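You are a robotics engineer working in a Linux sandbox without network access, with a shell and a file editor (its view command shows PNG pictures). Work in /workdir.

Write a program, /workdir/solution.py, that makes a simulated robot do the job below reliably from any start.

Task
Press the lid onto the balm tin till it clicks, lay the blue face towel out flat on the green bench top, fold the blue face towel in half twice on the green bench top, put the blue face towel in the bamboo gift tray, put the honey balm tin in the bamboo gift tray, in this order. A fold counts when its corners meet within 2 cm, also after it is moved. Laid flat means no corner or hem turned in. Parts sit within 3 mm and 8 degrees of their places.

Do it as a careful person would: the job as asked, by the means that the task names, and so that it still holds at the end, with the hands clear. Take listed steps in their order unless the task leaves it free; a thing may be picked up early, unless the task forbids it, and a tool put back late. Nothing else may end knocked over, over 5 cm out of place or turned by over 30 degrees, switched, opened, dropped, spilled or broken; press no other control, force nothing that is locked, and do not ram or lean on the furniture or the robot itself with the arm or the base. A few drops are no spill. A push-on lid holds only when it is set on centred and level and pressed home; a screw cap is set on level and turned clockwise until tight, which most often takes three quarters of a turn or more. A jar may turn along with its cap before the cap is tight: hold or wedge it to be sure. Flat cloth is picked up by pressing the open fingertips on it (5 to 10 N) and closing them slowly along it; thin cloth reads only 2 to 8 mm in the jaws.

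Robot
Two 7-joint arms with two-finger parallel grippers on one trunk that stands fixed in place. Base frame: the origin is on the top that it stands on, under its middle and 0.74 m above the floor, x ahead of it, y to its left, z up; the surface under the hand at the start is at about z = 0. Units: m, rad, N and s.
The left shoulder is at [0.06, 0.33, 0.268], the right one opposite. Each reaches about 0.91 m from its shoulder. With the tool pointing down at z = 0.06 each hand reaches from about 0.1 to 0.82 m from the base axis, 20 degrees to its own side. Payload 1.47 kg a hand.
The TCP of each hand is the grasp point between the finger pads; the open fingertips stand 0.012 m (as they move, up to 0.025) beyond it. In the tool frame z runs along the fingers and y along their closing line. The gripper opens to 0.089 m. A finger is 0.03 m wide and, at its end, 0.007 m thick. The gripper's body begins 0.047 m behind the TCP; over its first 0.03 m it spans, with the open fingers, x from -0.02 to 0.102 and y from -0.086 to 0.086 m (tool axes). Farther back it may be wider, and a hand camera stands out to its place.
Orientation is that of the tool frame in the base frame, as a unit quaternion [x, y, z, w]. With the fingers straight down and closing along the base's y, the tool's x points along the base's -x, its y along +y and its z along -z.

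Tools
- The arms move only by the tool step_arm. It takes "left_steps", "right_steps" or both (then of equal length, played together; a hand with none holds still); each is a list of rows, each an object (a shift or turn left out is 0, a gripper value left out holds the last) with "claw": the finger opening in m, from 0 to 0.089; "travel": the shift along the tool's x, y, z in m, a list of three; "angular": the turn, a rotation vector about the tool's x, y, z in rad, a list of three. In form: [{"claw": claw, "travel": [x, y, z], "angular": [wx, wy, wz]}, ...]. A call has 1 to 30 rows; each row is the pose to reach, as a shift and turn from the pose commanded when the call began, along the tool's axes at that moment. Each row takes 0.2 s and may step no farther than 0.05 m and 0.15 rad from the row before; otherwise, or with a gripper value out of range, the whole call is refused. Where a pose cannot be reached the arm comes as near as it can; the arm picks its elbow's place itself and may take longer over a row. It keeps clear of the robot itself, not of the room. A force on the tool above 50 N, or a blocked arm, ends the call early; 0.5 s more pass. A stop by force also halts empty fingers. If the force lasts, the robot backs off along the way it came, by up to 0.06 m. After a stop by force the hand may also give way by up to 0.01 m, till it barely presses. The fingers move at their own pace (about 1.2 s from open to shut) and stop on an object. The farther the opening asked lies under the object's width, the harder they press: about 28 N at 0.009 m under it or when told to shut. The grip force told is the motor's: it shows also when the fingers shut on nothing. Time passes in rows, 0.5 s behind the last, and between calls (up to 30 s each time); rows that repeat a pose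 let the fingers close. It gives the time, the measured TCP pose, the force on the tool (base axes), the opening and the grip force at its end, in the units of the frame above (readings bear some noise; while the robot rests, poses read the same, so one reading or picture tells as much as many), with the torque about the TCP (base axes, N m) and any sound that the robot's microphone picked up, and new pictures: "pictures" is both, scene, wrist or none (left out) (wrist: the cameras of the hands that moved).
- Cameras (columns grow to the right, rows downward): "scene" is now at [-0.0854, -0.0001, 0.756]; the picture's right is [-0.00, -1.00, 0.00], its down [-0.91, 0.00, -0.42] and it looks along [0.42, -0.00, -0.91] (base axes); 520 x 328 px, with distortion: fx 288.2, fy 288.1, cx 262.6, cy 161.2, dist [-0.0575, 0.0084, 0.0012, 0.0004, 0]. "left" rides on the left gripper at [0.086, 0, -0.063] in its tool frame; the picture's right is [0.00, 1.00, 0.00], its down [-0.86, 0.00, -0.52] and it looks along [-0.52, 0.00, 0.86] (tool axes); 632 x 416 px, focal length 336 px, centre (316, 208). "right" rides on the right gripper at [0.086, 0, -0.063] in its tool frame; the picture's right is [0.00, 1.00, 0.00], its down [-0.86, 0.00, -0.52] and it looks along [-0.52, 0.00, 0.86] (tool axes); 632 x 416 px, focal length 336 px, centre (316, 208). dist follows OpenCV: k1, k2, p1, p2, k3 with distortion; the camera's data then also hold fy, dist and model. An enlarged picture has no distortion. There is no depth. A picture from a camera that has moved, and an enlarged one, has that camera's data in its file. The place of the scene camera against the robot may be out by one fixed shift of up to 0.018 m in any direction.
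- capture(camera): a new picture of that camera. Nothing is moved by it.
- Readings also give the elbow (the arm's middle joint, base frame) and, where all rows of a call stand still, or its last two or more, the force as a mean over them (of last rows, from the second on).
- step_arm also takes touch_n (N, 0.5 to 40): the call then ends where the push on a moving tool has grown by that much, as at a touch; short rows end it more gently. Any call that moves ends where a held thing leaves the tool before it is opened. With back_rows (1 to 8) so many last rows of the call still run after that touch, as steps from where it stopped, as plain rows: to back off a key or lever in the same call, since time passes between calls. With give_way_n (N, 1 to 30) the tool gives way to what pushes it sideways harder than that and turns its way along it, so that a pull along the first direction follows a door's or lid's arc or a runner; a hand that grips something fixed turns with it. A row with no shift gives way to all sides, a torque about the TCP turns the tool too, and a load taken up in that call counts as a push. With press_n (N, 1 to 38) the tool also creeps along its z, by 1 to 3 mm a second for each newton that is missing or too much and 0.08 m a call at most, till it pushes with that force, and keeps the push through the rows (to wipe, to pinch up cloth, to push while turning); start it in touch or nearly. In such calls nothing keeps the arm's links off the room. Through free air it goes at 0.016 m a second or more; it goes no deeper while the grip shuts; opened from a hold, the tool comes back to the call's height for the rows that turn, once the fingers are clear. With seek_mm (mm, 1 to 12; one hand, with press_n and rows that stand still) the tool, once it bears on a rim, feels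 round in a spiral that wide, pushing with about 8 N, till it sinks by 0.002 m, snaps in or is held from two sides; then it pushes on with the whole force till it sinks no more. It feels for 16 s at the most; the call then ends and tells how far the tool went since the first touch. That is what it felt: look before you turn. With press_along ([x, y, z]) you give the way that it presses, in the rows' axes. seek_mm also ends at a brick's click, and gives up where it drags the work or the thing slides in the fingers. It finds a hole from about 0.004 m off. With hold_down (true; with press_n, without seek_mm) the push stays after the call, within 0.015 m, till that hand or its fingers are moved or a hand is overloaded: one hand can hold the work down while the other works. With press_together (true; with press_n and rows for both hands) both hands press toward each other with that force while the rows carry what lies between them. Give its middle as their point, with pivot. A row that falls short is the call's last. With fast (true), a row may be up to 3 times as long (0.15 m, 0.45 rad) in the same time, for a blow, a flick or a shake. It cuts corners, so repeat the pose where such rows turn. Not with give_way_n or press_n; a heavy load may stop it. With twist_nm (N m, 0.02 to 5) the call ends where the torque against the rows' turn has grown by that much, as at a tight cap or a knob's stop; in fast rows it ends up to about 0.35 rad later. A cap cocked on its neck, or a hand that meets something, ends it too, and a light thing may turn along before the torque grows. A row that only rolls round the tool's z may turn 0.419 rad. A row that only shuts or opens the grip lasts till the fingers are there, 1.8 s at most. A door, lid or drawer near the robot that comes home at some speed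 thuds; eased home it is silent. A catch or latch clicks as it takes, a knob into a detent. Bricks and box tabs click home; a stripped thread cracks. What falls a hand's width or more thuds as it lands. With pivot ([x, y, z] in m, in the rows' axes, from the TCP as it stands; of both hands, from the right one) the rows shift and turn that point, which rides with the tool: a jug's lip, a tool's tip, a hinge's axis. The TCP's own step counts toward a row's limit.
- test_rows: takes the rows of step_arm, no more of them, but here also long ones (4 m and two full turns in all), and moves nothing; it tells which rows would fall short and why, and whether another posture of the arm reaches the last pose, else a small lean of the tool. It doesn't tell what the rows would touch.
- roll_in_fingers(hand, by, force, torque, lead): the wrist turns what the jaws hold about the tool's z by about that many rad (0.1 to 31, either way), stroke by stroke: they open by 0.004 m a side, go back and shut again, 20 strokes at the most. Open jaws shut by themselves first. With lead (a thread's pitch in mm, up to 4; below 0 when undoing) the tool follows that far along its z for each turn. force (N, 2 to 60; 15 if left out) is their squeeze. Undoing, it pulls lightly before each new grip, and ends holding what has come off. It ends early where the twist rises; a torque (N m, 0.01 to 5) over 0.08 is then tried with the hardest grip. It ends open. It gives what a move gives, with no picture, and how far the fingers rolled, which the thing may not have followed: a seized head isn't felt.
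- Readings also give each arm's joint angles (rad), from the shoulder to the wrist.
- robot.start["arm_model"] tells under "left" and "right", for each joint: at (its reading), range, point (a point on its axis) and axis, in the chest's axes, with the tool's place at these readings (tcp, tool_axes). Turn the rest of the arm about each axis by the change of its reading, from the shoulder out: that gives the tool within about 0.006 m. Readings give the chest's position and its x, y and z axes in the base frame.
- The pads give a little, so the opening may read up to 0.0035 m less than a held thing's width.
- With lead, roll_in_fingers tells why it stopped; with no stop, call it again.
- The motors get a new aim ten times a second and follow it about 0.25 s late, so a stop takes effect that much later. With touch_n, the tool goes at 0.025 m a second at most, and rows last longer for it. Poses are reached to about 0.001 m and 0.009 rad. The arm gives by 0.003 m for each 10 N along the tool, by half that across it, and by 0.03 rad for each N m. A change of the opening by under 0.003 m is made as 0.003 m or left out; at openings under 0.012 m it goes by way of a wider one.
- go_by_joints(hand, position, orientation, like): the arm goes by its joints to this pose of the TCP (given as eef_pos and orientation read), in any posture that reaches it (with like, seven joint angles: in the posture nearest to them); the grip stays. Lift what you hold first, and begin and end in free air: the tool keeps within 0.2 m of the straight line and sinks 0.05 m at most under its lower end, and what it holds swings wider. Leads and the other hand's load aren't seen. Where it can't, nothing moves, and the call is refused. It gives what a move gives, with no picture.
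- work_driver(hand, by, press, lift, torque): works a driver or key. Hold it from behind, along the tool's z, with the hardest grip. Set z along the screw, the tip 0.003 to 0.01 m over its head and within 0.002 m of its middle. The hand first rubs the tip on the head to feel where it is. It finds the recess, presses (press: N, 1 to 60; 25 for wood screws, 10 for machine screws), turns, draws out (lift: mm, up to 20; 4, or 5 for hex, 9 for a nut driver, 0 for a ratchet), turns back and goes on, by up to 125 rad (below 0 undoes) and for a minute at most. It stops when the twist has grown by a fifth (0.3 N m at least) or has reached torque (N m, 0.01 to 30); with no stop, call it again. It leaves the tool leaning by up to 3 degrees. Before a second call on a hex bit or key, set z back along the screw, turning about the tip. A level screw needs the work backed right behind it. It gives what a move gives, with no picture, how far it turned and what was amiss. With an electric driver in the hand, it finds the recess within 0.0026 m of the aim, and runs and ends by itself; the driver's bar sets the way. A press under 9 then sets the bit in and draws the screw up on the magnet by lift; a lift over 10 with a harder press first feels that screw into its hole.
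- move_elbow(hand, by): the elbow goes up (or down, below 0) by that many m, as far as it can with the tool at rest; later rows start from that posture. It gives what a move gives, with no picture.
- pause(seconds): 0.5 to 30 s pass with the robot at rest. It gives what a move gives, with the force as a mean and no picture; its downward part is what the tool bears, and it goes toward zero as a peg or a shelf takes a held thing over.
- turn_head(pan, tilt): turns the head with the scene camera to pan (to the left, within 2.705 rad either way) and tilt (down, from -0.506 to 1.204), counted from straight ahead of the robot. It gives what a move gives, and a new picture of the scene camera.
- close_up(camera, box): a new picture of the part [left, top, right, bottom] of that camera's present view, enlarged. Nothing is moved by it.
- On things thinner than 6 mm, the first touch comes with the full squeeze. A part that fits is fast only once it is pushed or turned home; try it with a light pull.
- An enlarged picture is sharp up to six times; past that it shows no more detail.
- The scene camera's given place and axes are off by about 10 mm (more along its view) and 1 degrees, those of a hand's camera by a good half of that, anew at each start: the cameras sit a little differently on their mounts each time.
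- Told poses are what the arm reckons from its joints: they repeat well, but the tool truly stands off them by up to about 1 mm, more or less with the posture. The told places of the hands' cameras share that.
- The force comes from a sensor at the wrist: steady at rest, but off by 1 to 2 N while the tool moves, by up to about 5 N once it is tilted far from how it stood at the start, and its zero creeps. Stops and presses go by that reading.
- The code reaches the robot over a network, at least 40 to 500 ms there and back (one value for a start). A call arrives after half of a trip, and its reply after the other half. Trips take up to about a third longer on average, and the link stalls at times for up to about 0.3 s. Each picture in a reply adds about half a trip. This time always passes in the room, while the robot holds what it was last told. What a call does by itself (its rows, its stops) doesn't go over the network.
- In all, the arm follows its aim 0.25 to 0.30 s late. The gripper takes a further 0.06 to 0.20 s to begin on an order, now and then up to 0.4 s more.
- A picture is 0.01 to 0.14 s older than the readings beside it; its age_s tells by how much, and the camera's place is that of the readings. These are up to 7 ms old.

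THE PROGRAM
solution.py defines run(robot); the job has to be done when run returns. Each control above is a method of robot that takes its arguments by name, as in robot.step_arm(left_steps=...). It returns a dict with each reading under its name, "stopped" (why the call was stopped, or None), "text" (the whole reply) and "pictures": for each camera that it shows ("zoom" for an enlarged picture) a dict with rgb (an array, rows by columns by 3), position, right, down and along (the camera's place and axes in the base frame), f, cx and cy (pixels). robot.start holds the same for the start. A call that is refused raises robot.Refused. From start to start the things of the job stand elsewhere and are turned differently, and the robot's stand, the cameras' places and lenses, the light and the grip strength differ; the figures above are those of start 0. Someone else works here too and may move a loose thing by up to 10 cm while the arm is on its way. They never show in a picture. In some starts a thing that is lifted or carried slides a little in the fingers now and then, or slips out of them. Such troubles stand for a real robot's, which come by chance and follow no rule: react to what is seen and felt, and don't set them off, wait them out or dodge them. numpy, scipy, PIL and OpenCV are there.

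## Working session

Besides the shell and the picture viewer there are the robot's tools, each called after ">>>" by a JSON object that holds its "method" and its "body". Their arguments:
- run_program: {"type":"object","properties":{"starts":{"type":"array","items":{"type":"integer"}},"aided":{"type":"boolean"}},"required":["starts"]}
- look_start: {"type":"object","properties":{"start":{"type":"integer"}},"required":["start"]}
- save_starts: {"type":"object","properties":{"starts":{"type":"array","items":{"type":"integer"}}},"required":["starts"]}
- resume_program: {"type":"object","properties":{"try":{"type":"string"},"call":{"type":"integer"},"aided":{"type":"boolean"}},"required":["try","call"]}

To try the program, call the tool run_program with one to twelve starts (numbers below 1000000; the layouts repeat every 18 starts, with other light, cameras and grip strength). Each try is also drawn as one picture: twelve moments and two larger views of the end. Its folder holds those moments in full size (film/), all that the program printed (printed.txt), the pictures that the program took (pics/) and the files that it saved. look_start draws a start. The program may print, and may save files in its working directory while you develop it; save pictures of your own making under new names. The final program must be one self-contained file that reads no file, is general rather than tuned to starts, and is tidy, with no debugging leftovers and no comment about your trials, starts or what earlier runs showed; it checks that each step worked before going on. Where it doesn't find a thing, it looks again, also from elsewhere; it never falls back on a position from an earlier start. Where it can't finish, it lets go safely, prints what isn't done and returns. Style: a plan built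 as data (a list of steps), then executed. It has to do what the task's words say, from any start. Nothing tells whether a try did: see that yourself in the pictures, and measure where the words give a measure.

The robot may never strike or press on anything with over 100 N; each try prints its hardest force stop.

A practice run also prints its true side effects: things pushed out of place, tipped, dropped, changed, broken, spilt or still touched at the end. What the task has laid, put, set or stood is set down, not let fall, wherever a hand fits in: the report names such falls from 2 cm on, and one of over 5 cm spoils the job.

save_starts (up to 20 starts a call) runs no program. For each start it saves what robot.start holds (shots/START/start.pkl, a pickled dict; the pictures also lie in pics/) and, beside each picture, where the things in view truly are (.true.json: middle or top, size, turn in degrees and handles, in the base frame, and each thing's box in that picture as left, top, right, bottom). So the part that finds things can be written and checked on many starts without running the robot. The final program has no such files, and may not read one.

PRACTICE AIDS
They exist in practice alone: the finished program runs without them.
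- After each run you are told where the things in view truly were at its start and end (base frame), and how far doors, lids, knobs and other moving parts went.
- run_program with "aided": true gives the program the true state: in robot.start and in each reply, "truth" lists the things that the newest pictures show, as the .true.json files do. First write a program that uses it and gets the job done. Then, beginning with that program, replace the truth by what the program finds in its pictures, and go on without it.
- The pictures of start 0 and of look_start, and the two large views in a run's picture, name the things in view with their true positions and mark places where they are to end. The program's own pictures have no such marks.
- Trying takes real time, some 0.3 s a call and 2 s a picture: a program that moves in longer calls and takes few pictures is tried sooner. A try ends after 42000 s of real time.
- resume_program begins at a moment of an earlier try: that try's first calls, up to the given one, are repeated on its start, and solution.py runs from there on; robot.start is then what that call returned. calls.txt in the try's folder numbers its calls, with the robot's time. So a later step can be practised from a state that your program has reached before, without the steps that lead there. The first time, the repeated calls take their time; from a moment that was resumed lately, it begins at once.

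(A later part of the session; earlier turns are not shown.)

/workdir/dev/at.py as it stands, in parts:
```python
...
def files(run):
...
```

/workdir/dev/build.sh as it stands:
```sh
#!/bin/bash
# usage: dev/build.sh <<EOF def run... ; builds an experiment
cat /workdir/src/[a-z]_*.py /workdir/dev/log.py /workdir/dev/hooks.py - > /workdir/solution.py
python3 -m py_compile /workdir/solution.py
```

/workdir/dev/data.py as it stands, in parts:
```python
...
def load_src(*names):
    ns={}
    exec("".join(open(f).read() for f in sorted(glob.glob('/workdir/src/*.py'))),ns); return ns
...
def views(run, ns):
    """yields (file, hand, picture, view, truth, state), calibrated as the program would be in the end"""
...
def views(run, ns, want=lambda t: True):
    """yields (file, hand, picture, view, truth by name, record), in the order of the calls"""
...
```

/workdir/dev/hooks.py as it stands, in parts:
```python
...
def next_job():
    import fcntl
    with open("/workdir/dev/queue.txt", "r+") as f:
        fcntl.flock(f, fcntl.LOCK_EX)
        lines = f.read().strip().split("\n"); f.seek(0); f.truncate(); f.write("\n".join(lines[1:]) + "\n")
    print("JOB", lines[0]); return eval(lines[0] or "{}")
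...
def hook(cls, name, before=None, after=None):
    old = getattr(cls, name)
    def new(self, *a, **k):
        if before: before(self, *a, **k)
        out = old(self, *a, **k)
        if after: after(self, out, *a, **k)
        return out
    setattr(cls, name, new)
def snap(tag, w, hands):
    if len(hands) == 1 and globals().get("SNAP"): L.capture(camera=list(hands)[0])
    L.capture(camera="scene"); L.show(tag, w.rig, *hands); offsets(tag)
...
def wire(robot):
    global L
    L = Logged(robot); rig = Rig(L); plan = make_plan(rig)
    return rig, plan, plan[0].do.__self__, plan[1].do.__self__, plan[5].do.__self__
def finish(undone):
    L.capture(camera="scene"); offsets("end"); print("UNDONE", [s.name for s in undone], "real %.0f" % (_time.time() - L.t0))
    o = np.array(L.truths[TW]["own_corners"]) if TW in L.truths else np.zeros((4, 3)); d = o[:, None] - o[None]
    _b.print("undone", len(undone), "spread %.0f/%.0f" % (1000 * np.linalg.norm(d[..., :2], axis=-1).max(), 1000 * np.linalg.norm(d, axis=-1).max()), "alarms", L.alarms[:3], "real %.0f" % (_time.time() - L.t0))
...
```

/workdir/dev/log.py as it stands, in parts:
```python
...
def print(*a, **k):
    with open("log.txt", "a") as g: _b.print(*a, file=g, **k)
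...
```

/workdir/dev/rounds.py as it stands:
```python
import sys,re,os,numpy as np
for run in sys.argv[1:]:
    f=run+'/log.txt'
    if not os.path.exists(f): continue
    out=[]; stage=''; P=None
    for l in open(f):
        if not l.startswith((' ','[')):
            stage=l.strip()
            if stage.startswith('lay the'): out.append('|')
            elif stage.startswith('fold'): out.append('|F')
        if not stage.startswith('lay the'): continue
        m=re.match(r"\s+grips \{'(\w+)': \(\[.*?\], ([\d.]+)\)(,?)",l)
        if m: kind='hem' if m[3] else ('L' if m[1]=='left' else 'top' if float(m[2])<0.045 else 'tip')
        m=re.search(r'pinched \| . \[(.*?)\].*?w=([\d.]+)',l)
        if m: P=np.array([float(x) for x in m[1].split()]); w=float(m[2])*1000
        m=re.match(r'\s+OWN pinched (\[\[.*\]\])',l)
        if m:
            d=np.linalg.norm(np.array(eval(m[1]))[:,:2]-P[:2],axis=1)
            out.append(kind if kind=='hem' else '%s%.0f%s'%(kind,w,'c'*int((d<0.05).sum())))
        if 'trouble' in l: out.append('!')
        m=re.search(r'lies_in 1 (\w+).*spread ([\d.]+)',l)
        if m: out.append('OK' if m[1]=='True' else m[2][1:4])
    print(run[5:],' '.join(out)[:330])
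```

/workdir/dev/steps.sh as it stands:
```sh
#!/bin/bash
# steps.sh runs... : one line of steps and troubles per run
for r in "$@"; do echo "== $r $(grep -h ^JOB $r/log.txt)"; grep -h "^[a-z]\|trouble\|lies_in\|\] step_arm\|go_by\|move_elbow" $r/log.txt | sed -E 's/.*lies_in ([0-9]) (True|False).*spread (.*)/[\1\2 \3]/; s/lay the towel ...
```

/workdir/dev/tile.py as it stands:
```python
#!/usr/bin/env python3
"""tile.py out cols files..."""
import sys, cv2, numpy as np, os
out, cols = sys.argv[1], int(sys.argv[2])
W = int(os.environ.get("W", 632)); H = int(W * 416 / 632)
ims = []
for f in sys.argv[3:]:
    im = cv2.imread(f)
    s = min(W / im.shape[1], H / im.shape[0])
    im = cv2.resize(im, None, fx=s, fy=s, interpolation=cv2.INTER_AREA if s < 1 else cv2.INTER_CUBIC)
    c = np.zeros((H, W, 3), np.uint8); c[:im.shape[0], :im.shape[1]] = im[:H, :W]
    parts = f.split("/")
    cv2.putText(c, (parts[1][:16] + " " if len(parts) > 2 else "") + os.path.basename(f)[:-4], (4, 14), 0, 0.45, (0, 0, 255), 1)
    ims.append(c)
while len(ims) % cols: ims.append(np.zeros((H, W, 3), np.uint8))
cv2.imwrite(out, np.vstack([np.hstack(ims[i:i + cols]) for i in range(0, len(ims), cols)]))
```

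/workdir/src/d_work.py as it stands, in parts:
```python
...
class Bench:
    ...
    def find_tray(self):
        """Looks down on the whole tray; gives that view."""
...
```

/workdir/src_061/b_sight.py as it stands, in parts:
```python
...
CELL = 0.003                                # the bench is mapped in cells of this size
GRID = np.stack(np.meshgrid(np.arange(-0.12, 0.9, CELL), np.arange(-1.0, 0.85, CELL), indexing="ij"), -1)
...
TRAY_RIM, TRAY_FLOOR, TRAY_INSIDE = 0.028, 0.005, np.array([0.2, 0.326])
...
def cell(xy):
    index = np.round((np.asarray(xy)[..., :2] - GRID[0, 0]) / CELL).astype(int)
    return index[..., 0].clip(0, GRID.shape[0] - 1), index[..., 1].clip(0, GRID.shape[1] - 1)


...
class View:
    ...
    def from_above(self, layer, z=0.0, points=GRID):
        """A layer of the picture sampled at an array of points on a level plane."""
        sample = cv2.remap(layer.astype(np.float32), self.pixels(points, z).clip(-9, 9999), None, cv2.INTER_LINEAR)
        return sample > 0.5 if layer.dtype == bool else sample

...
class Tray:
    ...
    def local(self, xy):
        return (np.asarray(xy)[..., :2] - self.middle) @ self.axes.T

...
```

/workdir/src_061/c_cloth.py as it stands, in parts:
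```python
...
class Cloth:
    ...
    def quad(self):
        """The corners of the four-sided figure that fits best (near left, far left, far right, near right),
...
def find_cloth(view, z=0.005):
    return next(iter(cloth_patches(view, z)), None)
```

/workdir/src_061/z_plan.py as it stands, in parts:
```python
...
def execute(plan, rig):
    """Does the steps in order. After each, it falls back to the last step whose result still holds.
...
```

```bash
cd /workdir; cut -c1-200 runs/064_start137/log.txt; python3 - <<'EOF'
import json
for l in open(f'/workdir/runs/064_start137/state.jsonl'):
    t=json.loads(l)
    if 9<=t['n']<=42: print('  ',t['n'],t['name'],t['opts'] if t['name']=='step_arm' else '',t['rows'],(t['stopped'] or '')[:60],t['state']['left_eef_pos'],t['state']['left_width'],t['state']['left_wrist_force'])
EOF
```

```text
find the bench's edges and the tray
   walls [ 0.687 -0.592] tray [0.479 0.319] [0.216 0.34 ] -9.004562377929688 zone [0.58  0.063]
stand the tin on the bench
[10] t=98.2 real=23 sight tin [0.315 0.453 0.022] [0.026 0.013]
      honey balm tin [0.315, 0.452, 0.013] tilt 0
   [14] step_arm stopped in row 5 (left hand): the held thing left the tool; the commanded pose is now the measured one []
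  trouble: stopped in row 5 (left hand): the held thing left the tool; the commanded pose is now the measured one
stand the tin on the bench
[20] t=115.2 real=41 sight tin [0.32  0.438 0.022] [0.029 0.009]
      honey balm tin [0.32, 0.437, 0.013] tilt 0
[35] t=143.8 real=75 sight tin [0.329 0.539 0.021] [0.005 0.018]
      honey balm tin [0.33, 0.539, 0.013] tilt 0
set the lid on the tin
[37] t=148.1 real=79 sight lid [0.167 0.306 0.013] [0.011 0.001]
      balm tin lid [0.165, 0.306, 0.006] tilt 0
[55] t=185.4 real=128 sight lid [0.333 0.54  0.032] [0.036 0.001]
      balm tin lid [0.33, 0.539, 0.024] tilt 0
press the lid till it clicks
[57] t=188.5 real=131 sight lid [0.331 0.541 0.03 ] [ 0.026 -0.012]
      balm tin lid [0.33, 0.539, 0.024] tilt 0
   [61] step_arm  ['heard: snap']
[64] t=200.2 real=146 sight lid [0.331 0.541 0.029] [ 0.005 -0.018]
      balm tin lid [0.33, 0.54, 0.022] tilt 0
set the tin out of the towel's way
   OWN end [[0.429, -0.239, 0.017], [0.511, -0.291, 0.003], [0.494, -0.311, 0.015], [0.277, -0.379, 0.003]] open 0.26 top 0.059 max h 250 3d 250
UNDONE [] real 147
   9 step_arm {} 9  [0.3158, 0.4565, 0.1344] 0.0888 [-0.2, 0.1, -0.2]
   11 step_arm {} 7  [0.3156, 0.4532, 0.0522] 0.074 [-0.5, 0.0, -0.2]
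   12 step_arm {'touch_n': 3} 7  [0.3151, 0.4522, 0.0255] 0.074 [-0.3, -0.3, 0.0]
   13 step_arm {} 1  [0.3151, 0.4522, 0.0257] 0.0504 [-0.5, -0.1, 0.2]
   14 step_arm {} 16 stopped in row 5 (left hand): the held thing left the tool;  [0.3309, 0.4007, 0.0623] 0.03 [-0.1, -0.1, -0.4]
   15 step_arm {} 2  [0.3307, 0.4001, 0.1445] 0.03 [0.1, 0.0, -0.1]
   16 step_arm {} 1  [0.3309, 0.4002, 0.1444] 0.0888 [-0.1, 0.1, -0.5]
   17 step_arm {} 9  [0.3878, 0.2968, 0.2247] 0.0888 [-0.7, 0.3, 0.1]
   19 step_arm {} 9  [0.3227, 0.4406, 0.1377] 0.0888 [-0.3, 0.0, -0.1]
   21 step_arm {} 6  [0.3203, 0.4385, 0.0511] 0.074 [-0.4, 0.1, 0.1]
   22 step_arm {'touch_n': 3} 7  [0.3204, 0.4378, 0.0254] 0.074 [-0.3, 0.0, -0.2]
   23 step_arm {} 1  [0.3203, 0.4377, 0.0255] 0.0508 [-0.4, -0.2, 0.2]
   24 step_arm {} 8  [0.3302, 0.5391, 0.0436] 0.0508 [-0.4, -0.3, -0.7]
   25 step_arm {'touch_n': 2} 18 stopped in row 9 (left hand): the force on the tool changed  [0.3302, 0.5388, 0.0255] 0.0508 [-0.2, 0.0, 0.1]
   26 step_arm {} 1  [0.3302, 0.5389, 0.0255] 0.0728 [-0.1, 0.3, -0.2]
   27 step_arm {} 1  [0.3302, 0.5389, 0.0254] 0.08 [-0.1, 0.3, -0.3]
   28 step_arm {} 6  [0.3294, 0.5393, 0.0306] 0.08 [-0.4, 0.0, -0.3]
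   29 step_arm {} 1  [0.3294, 0.5394, 0.0307] 0.0508 [-0.4, 0.2, 0.0]
   30 step_arm {} 1  [0.3297, 0.5392, 0.0299] 0.08 [-0.3, 0.1, -0.1]
   31 step_arm {} 12  [0.3295, 0.5385, 0.03] 0.08 [-0.2, 0.2, -0.3]
   32 step_arm {} 1  [0.3298, 0.5391, 0.0301] 0.0508 [-0.5, 0.5, 0.1]
   33 step_arm {} 1  [0.3298, 0.5391, 0.03] 0.08 [-0.3, 0.3, -0.1]
   34 step_arm {} 11  [0.3306, 0.5389, 0.1381] 0.0888 [-0.1, 0.1, -0.3]
   36 step_arm {} 15  [0.205, 0.2988, 0.1067] 0.0888 [0.2, -1.0, 0.9]
   38 step_arm {} 4  [0.1752, 0.3065, 0.0445] 0.074 [-0.1, -1.0, 0.9]
   39 step_arm {'touch_n': 3} 5  [0.1666, 0.3053, 0.0282] 0.074 [-0.1, -0.5, 0.7]
   40 step_arm {} 1  [0.1667, 0.3053, 0.0284] 0.0544 [-0.1, -0.6, 1.0]
   41 step_arm {} 14  [0.273, 0.1457, 0.0459] 0.0544 [-0.8, -0.8, 0.1]
   42 step_arm {'touch_n': 2} 18 stopped in row 8 (left hand): the force on the tool changed  [0.273, 0.1459, 0.0301] 0.0544 [-0.6, -1.1, 0.1]
```

```bash
cd /workdir; rm -rf src_065; cp -r src src_065; cat > dev/full_run.py <<'EOF'
SNAP = False
hook(Towel, "ease_off", before=lambda w, h: snap("arrived", w, [h]))
def run(robot):
    r, plan, b, t, w = wire(robot)
    for k, v in next_job().items():
        globals()[k].update(v)
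    plan = [s._replace(tries=min(s.tries, 10 if "flat" in s.name else 4 if "tin" in s.name else 3 if s.name.endswith("half") else 2)) for s in plan]
    finish(execute(plan, r))
EOF
dev/build.sh < dev/full_run.py; yes 'dict()' | head -12 > dev/queue.txt
```

```text
(no output)
```

>>> {"method": "run_program", "body": {"starts": [168,170,175,162,165,169,173,174,176,177,178,171], "aided": true}}

```text
start 168: the program ran to its end; ended at 456 s after 243 calls; force stops 0; side effects: none; picture: runs/065_start168/film.png
truly, at the start (base frame, m): balm tin lid middle [0.065, 0.177, 0.006], turned -65.0 degrees; blue face towel middle [0.399, -0.428, 0.021], its own corners [[0.403, -0.318, 0.02], [0.484, -0.372, 0.003], [0.468, -0.394, 0.016], [0.244, -0.464, 0.003]], 27% lying open; green bench top top [0.315, -0.195, 0.0], turned -90.0 degrees; bamboo gift tray inside top [0.475, 0.096, 0.005], turned -4.0 degrees; honey balm tin middle [0.29, -0.011, 0.021], turned -138.0 degrees; bamboo gift tray middle [0.475, 0.096, 0.014], turned -4.0 degrees; balm board middle [0.241, 0.071, 0.005], turned -78.0 degrees
truly, at the end (base frame, m): balm tin lid middle [0.481, 0.216, 0.027], turned -82.0 degrees; blue face towel middle [0.472, 0.073, 0.018], its own corners [[0.545, -0.021, 0.033], [0.54, -0.03, 0.023], [0.541, -0.027, 0.017], [0.543, -0.017, 0.008]], 25% lying open; green bench top top [0.315, -0.195, 0.0], turned -90.0 degrees; bamboo gift tray inside top [0.475, 0.096, 0.005], turned -4.0 degrees; honey balm tin middle [0.481, 0.216, 0.018], turned -165.0 degrees
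undone 0 spread 13/25 alarms [(37, 'stopped in row 15 (left hand): the held thing left the tool; the commanded pose is now the', [])] real 1544

start 170: the program ran to its end; ended at 752 s after 347 calls; force stops 0; side effects: none; picture: runs/065_start170/film.png
truly, at the start (base frame, m): balm tin lid middle [-0.006, 0.209, 0.006], turned 130.0 degrees; blue face towel middle [0.296, -0.32, 0.021], its own corners [[0.267, -0.212, 0.003], [0.364, -0.243, 0.003], [0.333, -0.261, 0.011], [0.166, -0.358, 0.014]], 26% lying open; green bench top top [0.215, -0.095, 0.0], turned -90.0 degrees; bamboo gift tray inside top [0.373, 0.223, 0.005], turned -2.0 degrees; honey balm tin middle [0.194, 0.184, 0.022], turned -73.0 degrees; bamboo gift tray middle [0.373, 0.223, 0.014], turned -2.0 degrees; balm board middle [0.157, 0.2, 0.005], turned -90.0 degrees
truly, at the end (base frame, m): balm tin lid middle [0.377, 0.346, 0.027], turned -22.0 degrees; blue face towel middle [0.376, 0.202, 0.018], its own corners [[0.449, 0.101, 0.02], [0.445, 0.114, 0.031], [0.447, 0.107, 0.008], [0.447, 0.104, 0.015]], 25% lying open; green bench top top [0.215, -0.095, 0.0], turned -90.0 degrees; bamboo gift tray inside top [0.373, 0.223, 0.005], turned -2.0 degrees; honey balm tin middle [0.377, 0.346, 0.018], turned 63.0 degrees; bamboo gift tray middle [0.373, 0.223, 0.014], turned -2.0 degrees; balm board middle [0.157, 0.2, 0.005], turned -90.0 degrees
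undone 0 spread 14/24 alarms [(116, 'stopped in row 4 (left hand): the held thing left the tool; the commanded pose is now the ', []), (135, 'stopped in row 4 (right hand): the held thing left the tool; the commanded pose is now the', [])] real 2693

start 175: the program ran to its end; ended at 664 s after 287 calls; force stops 0; side effects: none; picture: runs/065_start175/film.png
truly, at the start (base frame, m): balm tin lid middle [0.139, 0.221, 0.006], turned -169.0 degrees; blue face towel middle [0.412, -0.351, 0.021], its own corners [[0.415, -0.245, 0.018], [0.496, -0.298, 0.003], [0.472, -0.309, 0.01], [0.261, -0.392, 0.003]], 26% lying open; green bench top top [0.315, -0.095, 0.0], turned -90.0 degrees; bamboo gift tray inside top [0.448, 0.195, 0.005], turned 0.0 degrees; honey balm tin middle [0.226, 0.119, 0.022], turned 172.0 degrees; bamboo gift tray middle [0.448, 0.195, 0.014], turned 0.0 degrees; balm board middle [0.257, 0.2, 0.005], turned -90.0 degrees
truly, at the end (base frame, m): balm tin lid middle [0.315, 0.446, 0.022], turned -91.0 degrees; blue face towel middle [0.496, -0.245, 0.008], its own corners [[0.576, 0.0, 0.012], [0.354, -0.169, 0.019], [0.56, -0.506, 0.011], [0.359, -0.305, 0.007]], 53% lying open; green bench top top [0.315, -0.095, 0.0], turned -90.0 degrees; bamboo gift tray inside top [0.448, 0.195, 0.005], turned 0.0 degrees; honey balm tin middle [0.315, 0.446, 0.013], turned -36.0 degrees; bamboo gift tray middle [0.448, 0.195, 0.014], turned 0.0 degrees; balm board middle [0.257, 0.2, 0.005], turned -90.0 degrees
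undone 6 spread 506/506 alarms [] real 2355

start 162: the program ran to its end; ended at 801 s after 399 calls; force stops 0; side effects: none; picture: runs/065_start162/film.png
truly, at the start (base frame, m): balm tin lid middle [0.208, 0.346, 0.013], turned -105.0 degrees; blue face towel middle [0.337, -0.326, 0.02], its own corners [[0.337, -0.219, 0.017], [0.42, -0.267, 0.003], [0.398, -0.281, 0.028], [0.184, -0.374, 0.004]], 27% lying open; green bench top top [0.314, 0.005, 0.0], turned -90.0 degrees; bamboo gift tray inside top [0.465, 0.284, 0.005], turned -8.0 degrees; honey balm tin middle [0.287, 0.231, 0.022], turned 96.0 degrees; balm board middle [0.257, 0.3, 0.005], turned -90.0 degrees; bamboo gift tray middle [0.465, 0.284, 0.014], turned -8.0 degrees
truly, at the end (base frame, m): balm tin lid middle [0.482, 0.406, 0.027], turned -33.0 degrees; blue face towel middle [0.471, 0.264, 0.018], its own corners [[0.532, 0.16, 0.008], [0.533, 0.157, 0.018], [0.528, 0.152, 0.021], [0.527, 0.171, 0.035]], 25% lying open; green bench top top [0.314, 0.005, 0.0], turned -90.0 degrees; bamboo gift tray inside top [0.465, 0.284, 0.005], turned -8.0 degrees; honey balm tin middle [0.482, 0.406, 0.018], turned -161.0 degrees; balm board middle [0.257, 0.302, 0.005], turned -90.0 degrees; bamboo gift tray middle [0.465, 0.284, 0.014], turned -8.0 degrees
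undone 0 spread 19/30 alarms [] real 2901

start 165: the program ran to its end; ended at 402 s after 218 calls; force stops 0; side effects: none; picture: runs/065_start165/film.png
truly, at the start (base frame, m): balm tin lid middle [0.151, 0.538, 0.006], turned -61.0 degrees; blue face towel middle [0.414, -0.185, 0.02], its own corners [[0.368, -0.078, 0.007], [0.47, -0.101, 0.003], [0.469, -0.121, 0.003], [0.298, -0.256, 0.003]], 28% lying open; green bench top top [0.315, 0.105, 0.0], turned -90.0 degrees; bamboo gift tray inside top [0.464, 0.383, 0.005], turned 6.0 degrees; honey balm tin middle [0.227, 0.342, 0.022], turned -132.0 degrees
truly, at the end (base frame, m): balm tin lid middle [0.449, 0.503, 0.027], turned -83.0 degrees; blue face towel middle [0.462, 0.36, 0.019], its own corners [[0.548, 0.281, 0.032], [0.543, 0.27, 0.022], [0.546, 0.273, 0.016], [0.543, 0.271, 0.01]], 25% lying open; green bench top top [0.315, 0.105, 0.0], turned -90.0 degrees; bamboo gift tray inside top [0.464, 0.383, 0.005], turned 6.0 degrees; honey balm tin middle [0.449, 0.503, 0.018], turned -83.0 degrees; balm board middle [0.257, 0.4, 0.005], turned -90.0 degrees; bamboo gift tray middle [0.464, 0.383, 0.014], turned 6.0 degrees
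undone 0 spread 12/25 alarms [] real 1531

start 169: the program ran to its end; ended at 915 s after 453 calls; force stops 0; side effects: none; picture: runs/065_start169/film.png
truly, at the start (base frame, m): balm tin lid middle [0.168, 0.187, 0.006], turned -87.0 degrees; blue face towel middle [0.432, -0.245, 0.022], its own corners [[0.398, -0.141, 0.003], [0.491, -0.169, 0.003], [0.466, -0.198, 0.025], [0.316, -0.304, 0.003]], 26% lying open; green bench top top [0.314, 0.005, 0.0], turned -90.0 degrees; bamboo gift tray inside top [0.445, 0.305, 0.005], turned -2.0 degrees; honey balm tin middle [0.224, 0.378, 0.022], turned 24.0 degrees; bamboo gift tray middle [0.445, 0.305, 0.014], turned -2.0 degrees; balm board middle [0.257, 0.3, 0.005], turned -90.0 degrees
truly, at the end (base frame, m): blue face towel middle [0.496, -0.146, 0.008], its own corners [[0.572, -0.405, 0.011], [0.343, -0.223, 0.003], [0.531, 0.112, 0.011], [0.36, -0.054, 0.008]], 53% lying open; green bench top top [0.314, 0.005, 0.0], turned -90.0 degrees; bamboo gift tray middle [0.445, 0.305, 0.014], turned -2.0 degrees; balm board middle [0.257, 0.3, 0.005], turned -90.0 degrees
undone 6 spread 519/519 alarms [] real 3065

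start 173: the program ran to its end; ended at 363 s after 191 calls; force stops 0; side effects: none; picture: runs/065_start173/film.png
truly, at the start (base frame, m): balm tin lid middle [0.2, 0.346, 0.012], turned -168.0 degrees; blue face towel middle [0.423, -0.347, 0.021], its own corners [[0.429, -0.239, 0.017], [0.511, -0.291, 0.003], [0.494, -0.311, 0.015], [0.277, -0.379, 0.003]], 26% lying open; green bench top top [0.315, 0.005, 0.0], turned -90.0 degrees; bamboo gift tray inside top [0.476, 0.315, 0.005], turned -9.0 degrees; honey balm tin middle [0.252, 0.222, 0.022], turned -105.0 degrees; bamboo gift tray middle [0.476, 0.315, 0.014], turned -9.0 degrees; balm board middle [0.257, 0.3, 0.005], turned -90.0 degrees
truly, at the end (base frame, m): balm tin lid middle [0.505, 0.434, 0.027], turned -124.0 degrees; blue face towel middle [0.473, 0.295, 0.018], its own corners [[0.537, 0.196, 0.032], [0.528, 0.185, 0.018], [0.533, 0.19, 0.014], [0.532, 0.192, 0.008]], 26% lying open; green bench top top [0.315, 0.005, 0.0], turned -90.0 degrees; bamboo gift tray inside top [0.476, 0.315, 0.005], turned -9.0 degrees; honey balm tin middle [0.505, 0.434, 0.018], turned -20.0 degrees; bamboo gift tray middle [0.476, 0.315, 0.014], turned -9.0 degrees; balm board middle [0.257, 0.3, 0.005], turned -90.0 degrees
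undone 0 spread 14/25 alarms [] real 1388

start 174: the program ran to its end; ended at 908 s after 428 calls; force stops 0; side effects: none; picture: runs/065_start174/film.png
truly, at the start (base frame, m): balm tin lid middle [0.12, 0.561, 0.006], turned 43.0 degrees; blue face towel middle [0.375, -0.255, 0.02], its own corners [[0.374, -0.146, 0.01], [0.455, -0.2, 0.003], [0.439, -0.216, 0.016], [0.223, -0.299, 0.004]], 27% lying open; green bench top top [0.264, 0.105, 0.0], turned -90.0 degrees; bamboo gift tray inside top [0.427, 0.402, 0.005], turned -7.0 degrees; honey balm tin middle [0.205, 0.326, 0.022], turned 46.0 degrees
truly, at the end (base frame, m): balm tin lid middle [0.441, 0.525, 0.027], turned -35.0 degrees; blue face towel middle [0.42, 0.385, 0.018], its own corners [[0.485, 0.292, 0.034], [0.483, 0.277, 0.02], [0.487, 0.283, 0.015], [0.481, 0.285, 0.009]], 25% lying open; green bench top top [0.264, 0.105, 0.0], turned -90.0 degrees; bamboo gift tray inside top [0.427, 0.402, 0.005], turned -8.0 degrees; honey balm tin middle [0.441, 0.525, 0.018], turned 53.0 degrees; bamboo gift tray middle [0.427, 0.402, 0.014], turned -8.0 degrees; balm board middle [0.207, 0.4, 0.005], turned -90.0 degrees
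undone 0 spread 15/26 alarms [] real 3334

start 176: the program ran to its end; ended at 939 s after 454 calls; force stops 0; side effects: none; picture: runs/065_start176/film.png
truly, at the start (base frame, m): balm tin lid middle [0.228, 0.438, 0.013], turned 104.0 degrees; blue face towel middle [0.334, -0.19, 0.02], its own corners [[0.341, -0.083, 0.013], [0.421, -0.135, 0.003], [0.396, -0.147, 0.009], [0.185, -0.214, 0.004]], 26% lying open; green bench top top [0.264, 0.055, 0.0], turned -90.0 degrees; bamboo gift tray inside top [0.401, 0.386, 0.005], turned -2.0 degrees; honey balm tin middle [0.24, 0.268, 0.022], turned 95.0 degrees; bamboo gift tray middle [0.401, 0.386, 0.014], turned -2.0 degrees; balm board middle [0.207, 0.35, 0.005], turned -90.0 degrees
truly, at the end (base frame, m): balm tin lid middle [0.228, 0.496, 0.022], turned 81.0 degrees; blue face towel middle [0.415, -0.062, 0.003], its own corners [[0.292, 0.152, 0.003], [0.572, 0.139, 0.003], [0.555, -0.272, 0.009], [0.258, -0.263, 0.004]], 98% lying open; green bench top top [0.264, 0.055, 0.0], turned -90.0 degrees; bamboo gift tray inside top [0.401, 0.386, 0.005], turned -2.0 degrees; bamboo gift tray middle [0.401, 0.386, 0.014], turned -2.0 degrees; balm board middle [0.207, 0.35, 0.005], turned -90.0 degrees
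undone 6 spread 510/510 alarms [] real 3438

start 177: the program ran to its end; ended at 371 s after 193 calls; force stops 0; side effects: none; picture: runs/065_start177/film.png
truly, at the start (base frame, m): balm tin lid middle [0.133, 0.201, 0.006], turned -60.0 degrees; blue face towel middle [0.35, -0.221, 0.02], its own corners [[0.37, -0.114, 0.006], [0.442, -0.178, 0.003], [0.421, -0.19, 0.009], [0.205, -0.217, 0.003]], 26% lying open; green bench top top [0.264, 0.055, 0.0], turned -90.0 degrees; bamboo gift tray inside top [0.392, 0.381, 0.005], turned 2.0 degrees; honey balm tin middle [0.235, 0.281, 0.022], turned -80.0 degrees; bamboo gift tray middle [0.392, 0.381, 0.014], turned 2.0 degrees; balm board middle [0.207, 0.35, 0.005], turned -90.0 degrees
truly, at the end (base frame, m): balm tin lid middle [0.389, 0.504, 0.027], turned 135.0 degrees; blue face towel middle [0.398, 0.358, 0.018], its own corners [[0.469, 0.265, 0.033], [0.471, 0.262, 0.022], [0.477, 0.26, 0.016], [0.479, 0.27, 0.008]], 25% lying open; green bench top top [0.264, 0.055, 0.0], turned -90.0 degrees; bamboo gift tray inside top [0.392, 0.381, 0.005], turned 2.0 degrees; honey balm tin middle [0.389, 0.504, 0.018], turned 105.0 degrees; bamboo gift tray middle [0.392, 0.381, 0.014], turned 2.0 degrees; balm board middle [0.207, 0.35, 0.005], turned -90.0 degrees
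undone 0 spread 11/27 alarms [] real 1411

start 178: the program ran to its end; ended at 1299 s after 561 calls; force stops 0; side effects: none; picture: runs/065_start178/film.png
truly, at the start (base frame, m): balm tin lid middle [0.216, 0.497, 0.011], turned 144.0 degrees; blue face towel middle [0.455, -0.187, 0.02], its own corners [[0.449, -0.077, 0.008], [0.534, -0.125, 0.003], [0.518, -0.144, 0.022], [0.303, -0.235, 0.004]], 26% lying open; green bench top top [0.314, 0.105, 0.0], turned -90.0 degrees; bamboo gift tray inside top [0.473, 0.421, 0.005], turned -9.0 degrees; honey balm tin middle [0.29, 0.346, 0.022], turned -84.0 degrees
truly, at the end (base frame, m): balm tin lid middle [0.317, 0.555, 0.022], turned 120.0 degrees; blue face towel middle [0.524, -0.102, 0.007], its own corners [[0.575, -0.313, 0.003], [0.569, -0.317, 0.022], [0.619, 0.09, 0.011], [0.614, 0.102, 0.003]], 51% lying open; green bench top top [0.314, 0.105, 0.0], turned -90.0 degrees; bamboo gift tray inside top [0.473, 0.421, 0.005], turned -9.0 degrees; honey balm tin middle [0.317, 0.555, 0.013], turned -22.0 degrees; bamboo gift tray middle [0.473, 0.421, 0.014], turned -9.0 degrees; balm board middle [0.257, 0.4, 0.005], turned -90.0 degrees
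undone 4 spread 421/422 alarms [(124, 'stopped in row 4 (right hand): the held thing left the tool; the commanded pose is now the', []), (516, 'stopped in row 4 (left hand): the held thing left the tool; the commanded pose is now the ', [])] real 4219

start 171: the program ran to its end; ended at 824 s after 418 calls; force stops 0; side effects: none; picture: runs/065_start171/film.png
truly, at the start (base frame, m): balm tin lid middle [0.227, 0.445, 0.006], turned 51.0 degrees; blue face towel middle [0.317, -0.307, 0.021], its own corners [[0.266, -0.216, 0.025], [0.366, -0.219, 0.003], [0.339, -0.244, 0.011], [0.2, -0.409, 0.004]], 27% lying open; green bench top top [0.315, 0.005, 0.0], turned -90.0 degrees; bamboo gift tray inside top [0.447, 0.288, 0.005], turned -5.0 degrees; honey balm tin middle [0.188, 0.271, 0.022], turned 55.0 degrees; bamboo gift tray middle [0.447, 0.288, 0.014], turned -5.0 degrees; balm board middle [0.229, 0.293, 0.005], turned -101.0 degrees
truly, at the end (base frame, m): balm tin lid middle [0.308, 0.533, 0.022], turned 74.0 degrees; blue face towel middle [0.525, -0.174, 0.006], its own corners [[0.619, 0.022, 0.015], [0.616, 0.032, 0.003], [0.577, -0.384, 0.009], [0.571, -0.389, 0.019]], 52% lying open; green bench top top [0.315, 0.005, 0.0], turned -90.0 degrees; bamboo gift tray inside top [0.447, 0.288, 0.005], turned -5.0 degrees; honey balm tin middle [0.308, 0.533, 0.013], turned 145.0 degrees; bamboo gift tray middle [0.447, 0.288, 0.014], turned -5.0 degrees; balm board middle [0.229, 0.293, 0.005], turned -101.0 degrees
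undone 4 spread 423/424 alarms [] real 2877
```

```bash
cd /workdir; dev/steps.sh runs/065_* | sed -E 's/ +gbj//g; s/\[[0-9]+\] step_arm stopped in row 4[^]]*\]//g; s/stand cover.*aside//' | cut -c1-700; python3 dev/rounds.py runs/065_*; python3 dev/folds.py runs/065_* | cut -c1-210
```

```text
== runs/065_start162 JOB dict()
  L [1False 0.545] L [1False 0.736] L [1False 0.732] L [1False 0.526] L [1False 0.625] L [1True 1.000] F1 [2True 0.509] F2 [4True 0.254] P [4False 0.233] [2False 0.239] [1False 0.242] L [1False 0.318] L [1False 0.562] L [1True 0.985] F1 [2True 0.507] F2 [4True 0.254] P PT clear 
== runs/065_start165 JOB dict()
  L [1False 0.524] L [1True 1.012] F1 [2True 0.506] F2 [4True 0.260] P PT clear 
== runs/065_start168 JOB dict()
 stand    [37] step_arm stopped in row 15 (left hand): the held thing left the tool; the commanded pose is now the measured one [] !stopped in row 15 (left hand): the held thing left the tool; the commanded pose is now the measured one  L [1False 0.421] L [1False 0.976] L [1True 1.005] F1 [2True 0.503] F2 [4True 0.257] P PT clear 
== runs/065_start169 JOB dict()
  L [1False 0.451] L [1True 0.982] F1 [2True 0.506] F2 [4True 0.252] P [4False 0.235] [2False 0.241] [1False 0.244] L [1False 0.406] L [1False 0.566] L [1True 0.998] F1 [2False 0.510] [1False 0.516] L [1False 0.545] L [1False 0.996] L [1True 1.018] F1 [2True 0.511] F2 [4True 0.257] P [4False 0.236] [2False 0.242] [1False 0.245] L [1False 0.345] L [1False 0.530] 
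== runs/065_start170 JOB dict()
  L [1False 0.439] L     [1False 0.426] L     [1False 0.506] L [1False 0.413] L [1False 0.795] L [1False 0.839] L [1True 1.006] F1 [2True 0.503] F2 [4True 0.250] P PT clear 
== runs/065_start171 JOB dict()
  L [1False 0.430] L [1True 0.983] F1 [2True 0.499] F2 [4True 0.255] P [4False 0.231] [2False 0.237] [1False 0.240] L [1False 0.212] L [1False 0.596] L [1False 0.997] L [1True 1.017] F1 [2True 0.507] F2 [4True 0.252] P [4False 0.234] [2False 0.240] [1False 0.243] L [1False 0.355] L [1False 0.571] L [1True 0.985] F1 [2True 0.506] 
== runs/065_start173 JOB dict()
  L [1False 0.450] L [1True 1.004] F1 [2True 0.505] F2 [4True 0.259] P PT clear 
== runs/065_start174 JOB dict()
  L [1False 0.439] L [1False 0.978] L [1True 1.008] F1 [2True 0.513] F2 [4True 0.256] P [4False 0.233] [2False 0.239] [1False 0.242] L [1False 0.179] L [1False 0.264] L [1False 0.545] L [1False 0.980] L [1True 1.018] F1 [2True 0.509] F2 [4True 0.256] P PT clear 
== runs/065_start175 JOB dict()
  L [1False 0.599] L [1False 0.742] L [1False 0.739] L [1False 0.744] L [1False 0.586] L [1False 0.931] L [1False 0.949] L [1False 0.942] L [1False 0.972] L [1False 0.520] 
== runs/065_start176 JOB dict()
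  L [1False 0.426] L [1True 0.995] F1 [2True 0.504] F2 [4True 0.253] P [4False 0.233] [2False 0.239] [1False 0.242] L [1False 0.197] L [1False 0.351] L [1False 0.369] L [1False 0.587] L [1True 0.994] F1 [2True 0.508] F2 [4True 0.257] P [4False 0.233] [2False 0.240] [1False 0.242] L [1False 0.313] L [1False 0.593] L [1False 0.991] 
== runs/065_start177 JOB dict()
  L [1False 0.508] L [1True 1.010] F1 [2True 0.505] F2 [4True 0.256] P PT clear 
== runs/065_start178 JOB dict()
  L [1False 0.433] L     [1True 1.000] F1 [2True 0.504] F2 [4True 0.252] P [4False 0.237] [2False 0.243] [1False 0.246] L [1False 0.330] L [1False 0.575] L [1False 0.997] L [1True 1.020] F1 [2True 0.511] F2 [4True 0.256] P [4False 0.230] [2False 0.236] [1False 0.240] L [1False 0.277] L [1False 0.564] L [1False 0.567] L     [1True 1.000] F1 [2True 0.505] 
065_start162 | tip8c L6c .54 | hem .73 | hem .73 | hem .52 | tip7c L5 .62 | hem OK |F |F | L5 .31 | tip5c L5c .56 | hem OK |F |F
065_start165 | tip7c L6c .52 | hem OK |F |F
065_start168 | tip7c L5c .42 | hem .97 | hem OK |F |F
065_start169 | tip5c L6c .45 | hem OK |F |F | L4 .40 | tip5c L6c .56 | hem OK |F | top5c L8c .54 | hem .99 | hem OK |F |F | L5 .34 | tip6c L8c .53
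065_start170 | tip12 L6c .43 | hem .42 | tip4c L7c .50 | tip8c L6c .41 | hem .79 | hem .83 | hem OK |F |F
065_start171 | tip8c L7c .43 | hem OK |F |F | L10 .21 | tip7c L5c .59 | hem .99 | hem OK |F |F | L4 .35 | tip6c L6c .57 | hem OK |F
065_start173 | tip6c L5c .45 | hem OK |F |F
065_start174 | tip7c L6c .43 | hem .97 | hem OK |F |F | L12 .17 | top8 L9c .26 | tip9c L6c .54 | hem .98 | hem OK |F |F
065_start175 | tip7c L5c .59 | hem .74 | hem .73 | hem .74 | top3c L6c .58 | hem .93 | hem .94 | hem .94 | hem .97 | tip7c L6c .52
065_start176 | tip7c L6c .42 | hem OK |F |F | L13 .19 | top5c L8c .35 | hem .36 | tip9c L4c .58 | hem OK |F |F | L4 .31 | tip7c L4c .59 | hem .99
065_start177 | tip7c L6c .50 | hem OK |F |F
065_start178 | tip7c L7c .43 | hem OK |F |F | L5 .33 | tip8c L7c .57 | hem .99 | hem OK |F |F | L5 .27 | tip7c L7c .56 | tip7c L6c .56 | hem OK |F
== runs/065_start162
  fold1 True [('0.0063', '17.8'), ('0.0046', '27.8')] A-B ( -1  -6 z14) D-C ( -7   0 z23) B [580.  34.] C [ 605. -382.] [('0.148 0.416 0.147 0.421', '0.0059')]
  lies4  True [('0.0073', '25.9')] A ( -4 -10 z19) D ( -1  -5 z13) C ( -1  -4 z 3) Bz 29 max 11 [('0.151 0.211 0.148 0.202', '0.0079')]
  packed False [('0.0185', '25.1')] A ( -7 -14 z24) D ( -3 -11 z19) C ( -2 -12 z 8) Bz 34 max 16 
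  fold1 True [('0.0046', '28.2'), ('0.0049', '18.1')] A-B (  4  -6 z13) D-C ( -5  -7 z24) B [613.  22.] C [ 571. -391.] [('0.147 0.422 0.144 0.42 ', '0.0035')]
  lies4  True [('0.0077', '25.0')] A (  3 -14 z15) D (  8  -8 z12) C (  7  -1 z 3) Bz 31 max 14 [('0.145 0.218 0.147 0.203', '0.0048')]
  packed True [('0.0171', '27.6')] A (  1 -19 z21) D (  6 -14 z18) C (  5 -11 z 8) Bz 35 max 19 
  end    True [('0.0171', '27.6')] A (  1 -19 z21) D (  6 -14 z18) C (  5 -11 z 8) Bz 35 max 19 
== runs/065_start165
  fold1 True [('0.0039', '28.5'), ('0.0043', '27.8')] A-B (  2 -10 z13) D-C ( -1  -6 z15) B [579. 105.] C [ 577. -311.] [('0.147 0.421 0.144 0.418', '0.0046')]
  lies4  True [('0.007', '23.3')] A ( -4 -10 z16) D (  0  -5 z11) C (  0   1 z 5) Bz 27 max 12 [('0.151 0.216 0.148 0.206', '0.0070')]
  packed True [('0.0191', '26.3')] A ( -5 -11 z22) D ( -2  -8 z16) C ( -5 -10 z10) Bz 32 max 12 
  end    True [('0.0191', '26.3')] A ( -5 -11 z22) D ( -2  -8 z16) C ( -5 -10 z10) Bz 32 max 12 
== runs/065_start168
  fold1 True [('0.0039', '27.8'), ('0.0047', '19.2')] A-B (  0  -7 z15) D-C ( -6  -6 z21) B [ 573. -155.] C [ 579. -571.] [('0.144 0.424 0.146 0.419', '0.0065')]
  lies4  True [('0.0073', '25.6')] A ( -2  -8 z18) D ( -1  -6 z12) C (  1   0 z 3) Bz 28 max 9 [('0.15  0.212 0.149 0.204', '0.0052')]
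  packed True [('0.02', '24.7')] A ( -5  -9 z23) D ( -4  -6 z17) C ( -2   4 z 8) Bz 33 max 13 
  end    True [('0.02', '24.7')] A ( -5  -9 z23) D ( -4  -6 z17) C ( -2   4 z 8) Bz 33 max 13 
== runs/065_start169
  fold1 True [('0.0047', '28.3'), ('0.0047', '16.5')] A-B (  1  -8 z20) D-C ( -3  -4 z14) B [596.  57.] C [ 581. -359.] [('0.145 0.419 0.147 0.417', '0.0038')]
  lies4  True [('0.0079', '21.7')] A (  3  -3 z15) D ( -3   0 z10) C (  0   5 z 3) Bz 27 max 9 [('0.149 0.209 0.148 0.203', '0.0025')]
  packed False [('0.0184', '27.1')] A (  6  -3 z20) D ( -1  -1 z15) C (  2   2 z 8) Bz 34 max 7 
  fold1 False [('0.0043', '28.3'), ('0.0047', '19.3')] A-B (  5 -10 z18) D-C ( -3  -7 z16) B [616.  50.] C [ 574. -365.] [('0.149 0.424 0.144 0.418', '0.0055')]
  fold1 True [('0.0065', '18.9'), ('0.0068', '17.8')] A-B (  3  -6 z10) D-C ( -5  -2 z14) B [580.  65.] C [ 582. -352.] [('0.145 0.421 0.148 0.421', '0.0068')]
  lies4  True [('0.0101', '28.0')] A (  2 -11 z21) D ( -2  -5 z 9) C (  4  -2 z 4) Bz 28 max 11 [('0.15  0.216 0.145 0.206', '0.0035')]
  packed False [('0.0173', '26.9')] A ( -3 -13 z26) D ( -7  -8 z14) C ( -3  -6 z 9) Bz 30 max 13 
== runs/065_start170
  fold1 True [('0.0043', '27.8'), ('0.0043', '27.9')] A-B (  5  -8 z18) D-C ( -1  -6 z16) B [ 498. -103.] C [ 509. -521.] [('0.147 0.422 0.141 0.418', '0.0039')]
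  lies4  True [('0.0076', '25.1')] A (  4  -5 z15) D (  2  -4 z 9) C (  1   2 z 3) Bz 26 max 8 [('0.143 0.212 0.145 0.208', '0.0037')]
  packed True [('0.0187', '26.0')] A (  4 -13 z20) D (  2 -10 z15) C (  2  -7 z 8) Bz 31 max 14 
  end    True [('0.0187', '26.0')] A (  4 -13 z20) D (  2 -10 z15) C (  2  -7 z 8) Bz 31 max 14 
== runs/065_start171
  fold1 True [('0.0064', '10.4'), ('0.0048', '21.5')] A-B ( -1  -6 z13) D-C ( -8  -1 z21) B [578.  40.] C [ 613. -374.] [('0.147 0.413 0.144 0.417', '0.0032')]
  lies4  True [('0.0081', '21.3')] A ( -5 -15 z17) D ( -2  -7 z12) C (  2  -6 z 4) Bz 27 max 16 [('0.149 0.212 0.149 0.203', '0.0087')]
  packed False [('0.0196', '20.8')] A ( -9 -17 z23) D ( -6 -13 z17) C ( -3 -13 z 9) Bz 33 max 19 
  fold1 True [('0.0048', '21.9'), ('0.0048', '22.0')] A-B (  4 -11 z16) D-C ( -2  -3 z17) B [581.  43.] C [ 582. -376.] [('0.147 0.419 0.145 0.42 ', '0.0033')]
  lies4  True [('0.0085', '20.4')] A (  4  -3 z15) D (  4  -1 z10) C (  4   2 z 4) Bz 26 max 5 [('0.153 0.207 0.144 0.204', '0.0059')]
  packed False [('0.0192', '21.6')] A (  4  -4 z20) D (  6  -2 z15) C (  6   1 z 9) Bz 32 max 6 
  fold1 True [('0.006', '7.5'), ('0.0044', '21.8')] A-B (  3 -10 z15) D-C ( -6  -5 z19) B [616.  32.] C [ 577. -384.] [('0.144 0.421 0.146 0.418', '0.0045')]
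== runs/065_start173
  fold1 True [('0.0031', '28.2'), ('0.0044', '28.1')] A-B ( -2  -8 z16) D-C ( -1  -5 z14) B [579.  61.] C [ 598. -355.] [('0.147 0.421 0.145 0.418', '0.0049')]
  lies4  True [('0.0075', '23.6')] A ( -5 -12 z12) D ( -1  -7 z 9) C ( -1  -2 z 3) Bz 27 max 13 [('0.149 0.216 0.149 0.206', '0.0088')]
  packed True [('0.0163', '27.0')] A ( -9 -11 z18) D ( -4  -6 z14) C ( -5  -4 z 8) Bz 32 max 14 
  end    True [('0.0163', '27.0')] A ( -9 -11 z18) D ( -4  -6 z14) C ( -5  -4 z 8) Bz 32 max 14 
== runs/065_start174
  fold1 True [('0.0068', '4.2'), ('0.0048', '16.9')] A-B (  5 -10 z20) D-C (  0  -6 z16) B [539. 150.] C [ 543. -268.] [('0.148 0.423 0.146 0.421', '0.0034')]
  lies4  True [('0.0077', '23.0')] A (  6  -2 z16) D (  2  -1 z10) C (  1   4 z 3) Bz 25 max 8 [('0.148 0.21  0.147 0.21 ', '0.0042')]
  packed False [('0.0185', '22.7')] A (  6  -1 z21) D (  1   1 z15) C (  1   3 z 8) Bz 32 max 6 
  fold1 True [('0.0048', '17.0'), ('0.0044', '24.9')] A-B (  6  -7 z16) D-C (  2  -4 z19) B [542. 150.] C [ 542. -267.] [('0.145 0.42  0.147 0.42 ', '0.0046')]
  lies4  True [('0.0079', '19.2')] A (  4 -12 z14) D (  8  -5 z10) C (  3  -2 z 4) Bz 29 max 13 [('0.146 0.217 0.148 0.205', '0.0049')]
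  packed True [('0.018', '22.8')] A ( -2 -15 z20) D (  2  -9 z15) C ( -4  -7 z 9) Bz 34 max 15 
  end    True [('0.018', '22.8')] A ( -2 -15 z20) D (  2  -9 z15) C ( -4  -7 z 9) Bz 34 max 15 
== runs/065_start175
== runs/065_start176
  fold1 True [('0.0035', '27.3'), ('0.0045', '28.1')] A-B (  7  -7 z11) D-C ( -2  -7 z15) B [535. 136.] C [ 567. -279.] [('0.147 0.42  0.144 0.419', '0.0042')]
  lies4  True [('0.0077', '21.9')] A (  4  -9 z19) D (  5  -6 z10) C (  6   0 z 4) Bz 28 max 10 [('0.146 0.215 0.146 0.205', '0.0031')]
  packed False [('0.0176', '27.9')] A (  1 -14 z25) D (  2 -12 z14) C (  1 -10 z 8) Bz 35 max 14 
  fold1 True [('0.0045', '27.4'), ('0.0045', '28.4')] A-B (  4  -7 z23) D-C (  0  -6 z18) B [532. 145.] C [ 557. -271.] [('0.148 0.418 0.145 0.421', '0.0034')]
  lies4  True [('0.0077', '25.1')] A (  7  -3 z15) D (  1  -3 z11) C ( -1   3 z 3) Bz 29 max 10 [('0.148 0.207 0.15  0.211', '0.0045')]
  packed False [('0.0166', '26.3')] A (  6  -2 z20) D ( -1  -3 z16) C ( -3  -1 z 8) Bz 36 max 9 
== runs/065_start177
  fold1 True [('0.006', '10.6'), ('0.0064', '3.9')] A-B (  3 -13 z12) D-C ( -6 -10 z17) B [548. 142.] C [ 547. -274.] [('0.146 0.427 0.145 0.416', '0.0063')]
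  lies4  True [('0.008', '25.1')] A (  2  -3 z17) D (  7  -5 z11) C ( 12   5 z 3) Bz 28 max 13 [('0.149 0.207 0.152 0.203', '0.0040')]
  packed True [('0.0204', '23.6')] A (  2  -3 z22) D (  8  -5 z16) C ( 10   5 z 8) Bz 33 max 11 
  end    True [('0.0204', '23.6')] A (  2  -3 z22) D (  8  -5 z16) C ( 10   5 z 8) Bz 33 max 11 
== runs/065_start178
  fold1 True [('0.0036', '24.6'), ('0.006', '7.0')] A-B (  6  -8 z12) D-C ( -3  -3 z18) B [575. 113.] C [ 606. -303.] [('0.146 0.418 0.146 0.417', '0.0050')]
  lies4  True [('0.0072', '22.4')] A (  3  -7 z19) D (  2  -7 z10) C (  3  -3 z 3) Bz 29 max 8 [('0.148 0.213 0.145 0.205', '0.0042')]
  packed False [('0.0184', '25.3')] A ( -5 -13 z25) D ( -5 -11 z15) C ( -7  -8 z 8) Bz 34 max 14 
  fold1 True [('0.0048', '24.8'), ('0.0052', '15.9')] A-B (  4  -4 z20) D-C (  1  -1 z18) B [575. 104.] C [ 580. -314.] [('0.146 0.419 0.147 0.422', '0.0036')]
  lies4  True [('0.0076', '22.6')] A (  3  -6 z17) D (  0  -3 z11) C ( -3  -1 z 3) Bz 27 max 8 [('0.148 0.212 0.147 0.208', '0.0036')]
  packed False [('0.0192', '21.8')] A (  1 -15 z22) D ( -2 -12 z16) C ( -4 -12 z 8) Bz 32 max 15 
  fold1 True [('0.0068', '17.6'), ('0.0044', '25.1')] A-B (  5 -12 z11) D-C ( -6  -4 z22) B [614. 102.] C [ 575. -313.] [('0.146 0.419 0.146 0.42 ', '0.0042')]
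```

```bash
cd /workdir; cat > dev/t_packed.py <<'EOF'
import sys,re; sys.path.insert(0,'/workdir/dev')
from data import *
ns=load_src(); globals().update({k:v for k,v in ns.items() if not k.startswith('__')})
np.set_printoptions(precision=0,suppress=True,linewidth=200)
out=[]
for run in sys.argv[1:]:
    N={int(m[1]):m[2] for l in open(run+'/log.txt') if (m:=re.match(r'\[(\d+)\].* packed (\w+)',l))}
    for f,h,p,v,T,t in views(run,ns,lambda t:t['n'] in N):
        tray=find_tray(v); c=find_cloth(v,0.018); quad,mis=c.quad()
        sides=np.linalg.norm(np.roll(quad,-1,0)-quad,axis=1)
        inside = cv2.fillPoly(np.zeros(GRID.shape[:2], np.uint8), [np.stack(cell(c.points)[::-1], 1).astype(np.int32)], 1)
        inner = CELL * cv2.distanceTransform(inside, cv2.DIST_L2, 5) > 0.024
        e=v.from_above(v.edges,c.z)[inner]
        print(f[5:],N[t['n']],'whole',c.whole,'margin',1000*(TRAY_INSIDE/2-np.abs(tray.local(c.points)).max(0)),'misfit %.0f'%(1000*mis),'sides',1000*sides,'edges',(e>0.05).sum(),(e>0.08).sum()); out.append(f)
open('/workdir/v/files.txt','w').write(' '.join(out))
EOF
python3 dev/t_packed.py runs/065_*; W=400 dev/tile.py v/a.png 4 $(cat v/files.txt)
```

```text
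065_start162/pics/291_left.png False whole True margin [16. 32.] misfit 9 sides [147. 182. 149. 197.] edges 0 0
065_start162/pics/420_left.png True whole True margin [18. 41.] misfit 7 sides [141. 199. 149. 193.] edges 0 0
065_start165/pics/236_left.png True whole True margin [18. 36.] misfit 8 sides [151. 190. 149. 205.] edges 0 0
065_start168/pics/263_left.png True whole True margin [20. 34.] misfit 4 sides [147. 197. 149. 201.] edges 0 0
065_start169/pics/203_left.png False whole True margin [ 7. 37.] misfit 5 sides [147. 184. 147. 201.] edges 0 0
065_start169/pics/432_left.png False whole True margin [ 8. 38.] misfit 7 sides [146. 186. 150. 201.] edges 0 0
065_start170/pics/371_left.png True whole True margin [20. 36.] misfit 5 sides [143. 198. 147. 201.] edges 0 0
065_start171/pics/197_left.png False whole True margin [22. 36.] misfit 10 sides [147. 189. 148. 192.] edges 0 0
065_start171/pics/354_left.png False whole True margin [16. 40.] misfit 7 sides [150. 186. 143. 201.] edges 0 0
065_start173/pics/205_left.png True whole True margin [20. 37.] misfit 10 sides [148. 202. 149. 201.] edges 0 0
065_start174/pics/234_left.png False whole True margin [19. 36.] misfit 7 sides [146. 178. 150. 205.] edges 0 0
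065_start174/pics/450_left.png True whole True margin [16. 42.] misfit 6 sides [144. 198. 148. 201.] edges 0 0
065_start176/pics/209_left.png False whole True margin [16. 25.] misfit 7 sides [146. 183. 147. 201.] edges 0 0
065_start176/pics/408_left.png False whole True margin [15. 31.] misfit 8 sides [146. 171. 153. 205.] edges 0 0
065_start177/pics/210_left.png True whole True margin [20. 37.] misfit 3 sides [148. 195. 151. 197.] edges 0 0
065_start178/pics/249_left.png False whole True margin [13. 34.] misfit 8 sides [146. 186. 153. 200.] edges 0 0
065_start178/pics/447_left.png False whole True margin [21. 35.] misfit 6 sides [143. 189. 147. 190.] edges 0 0
```

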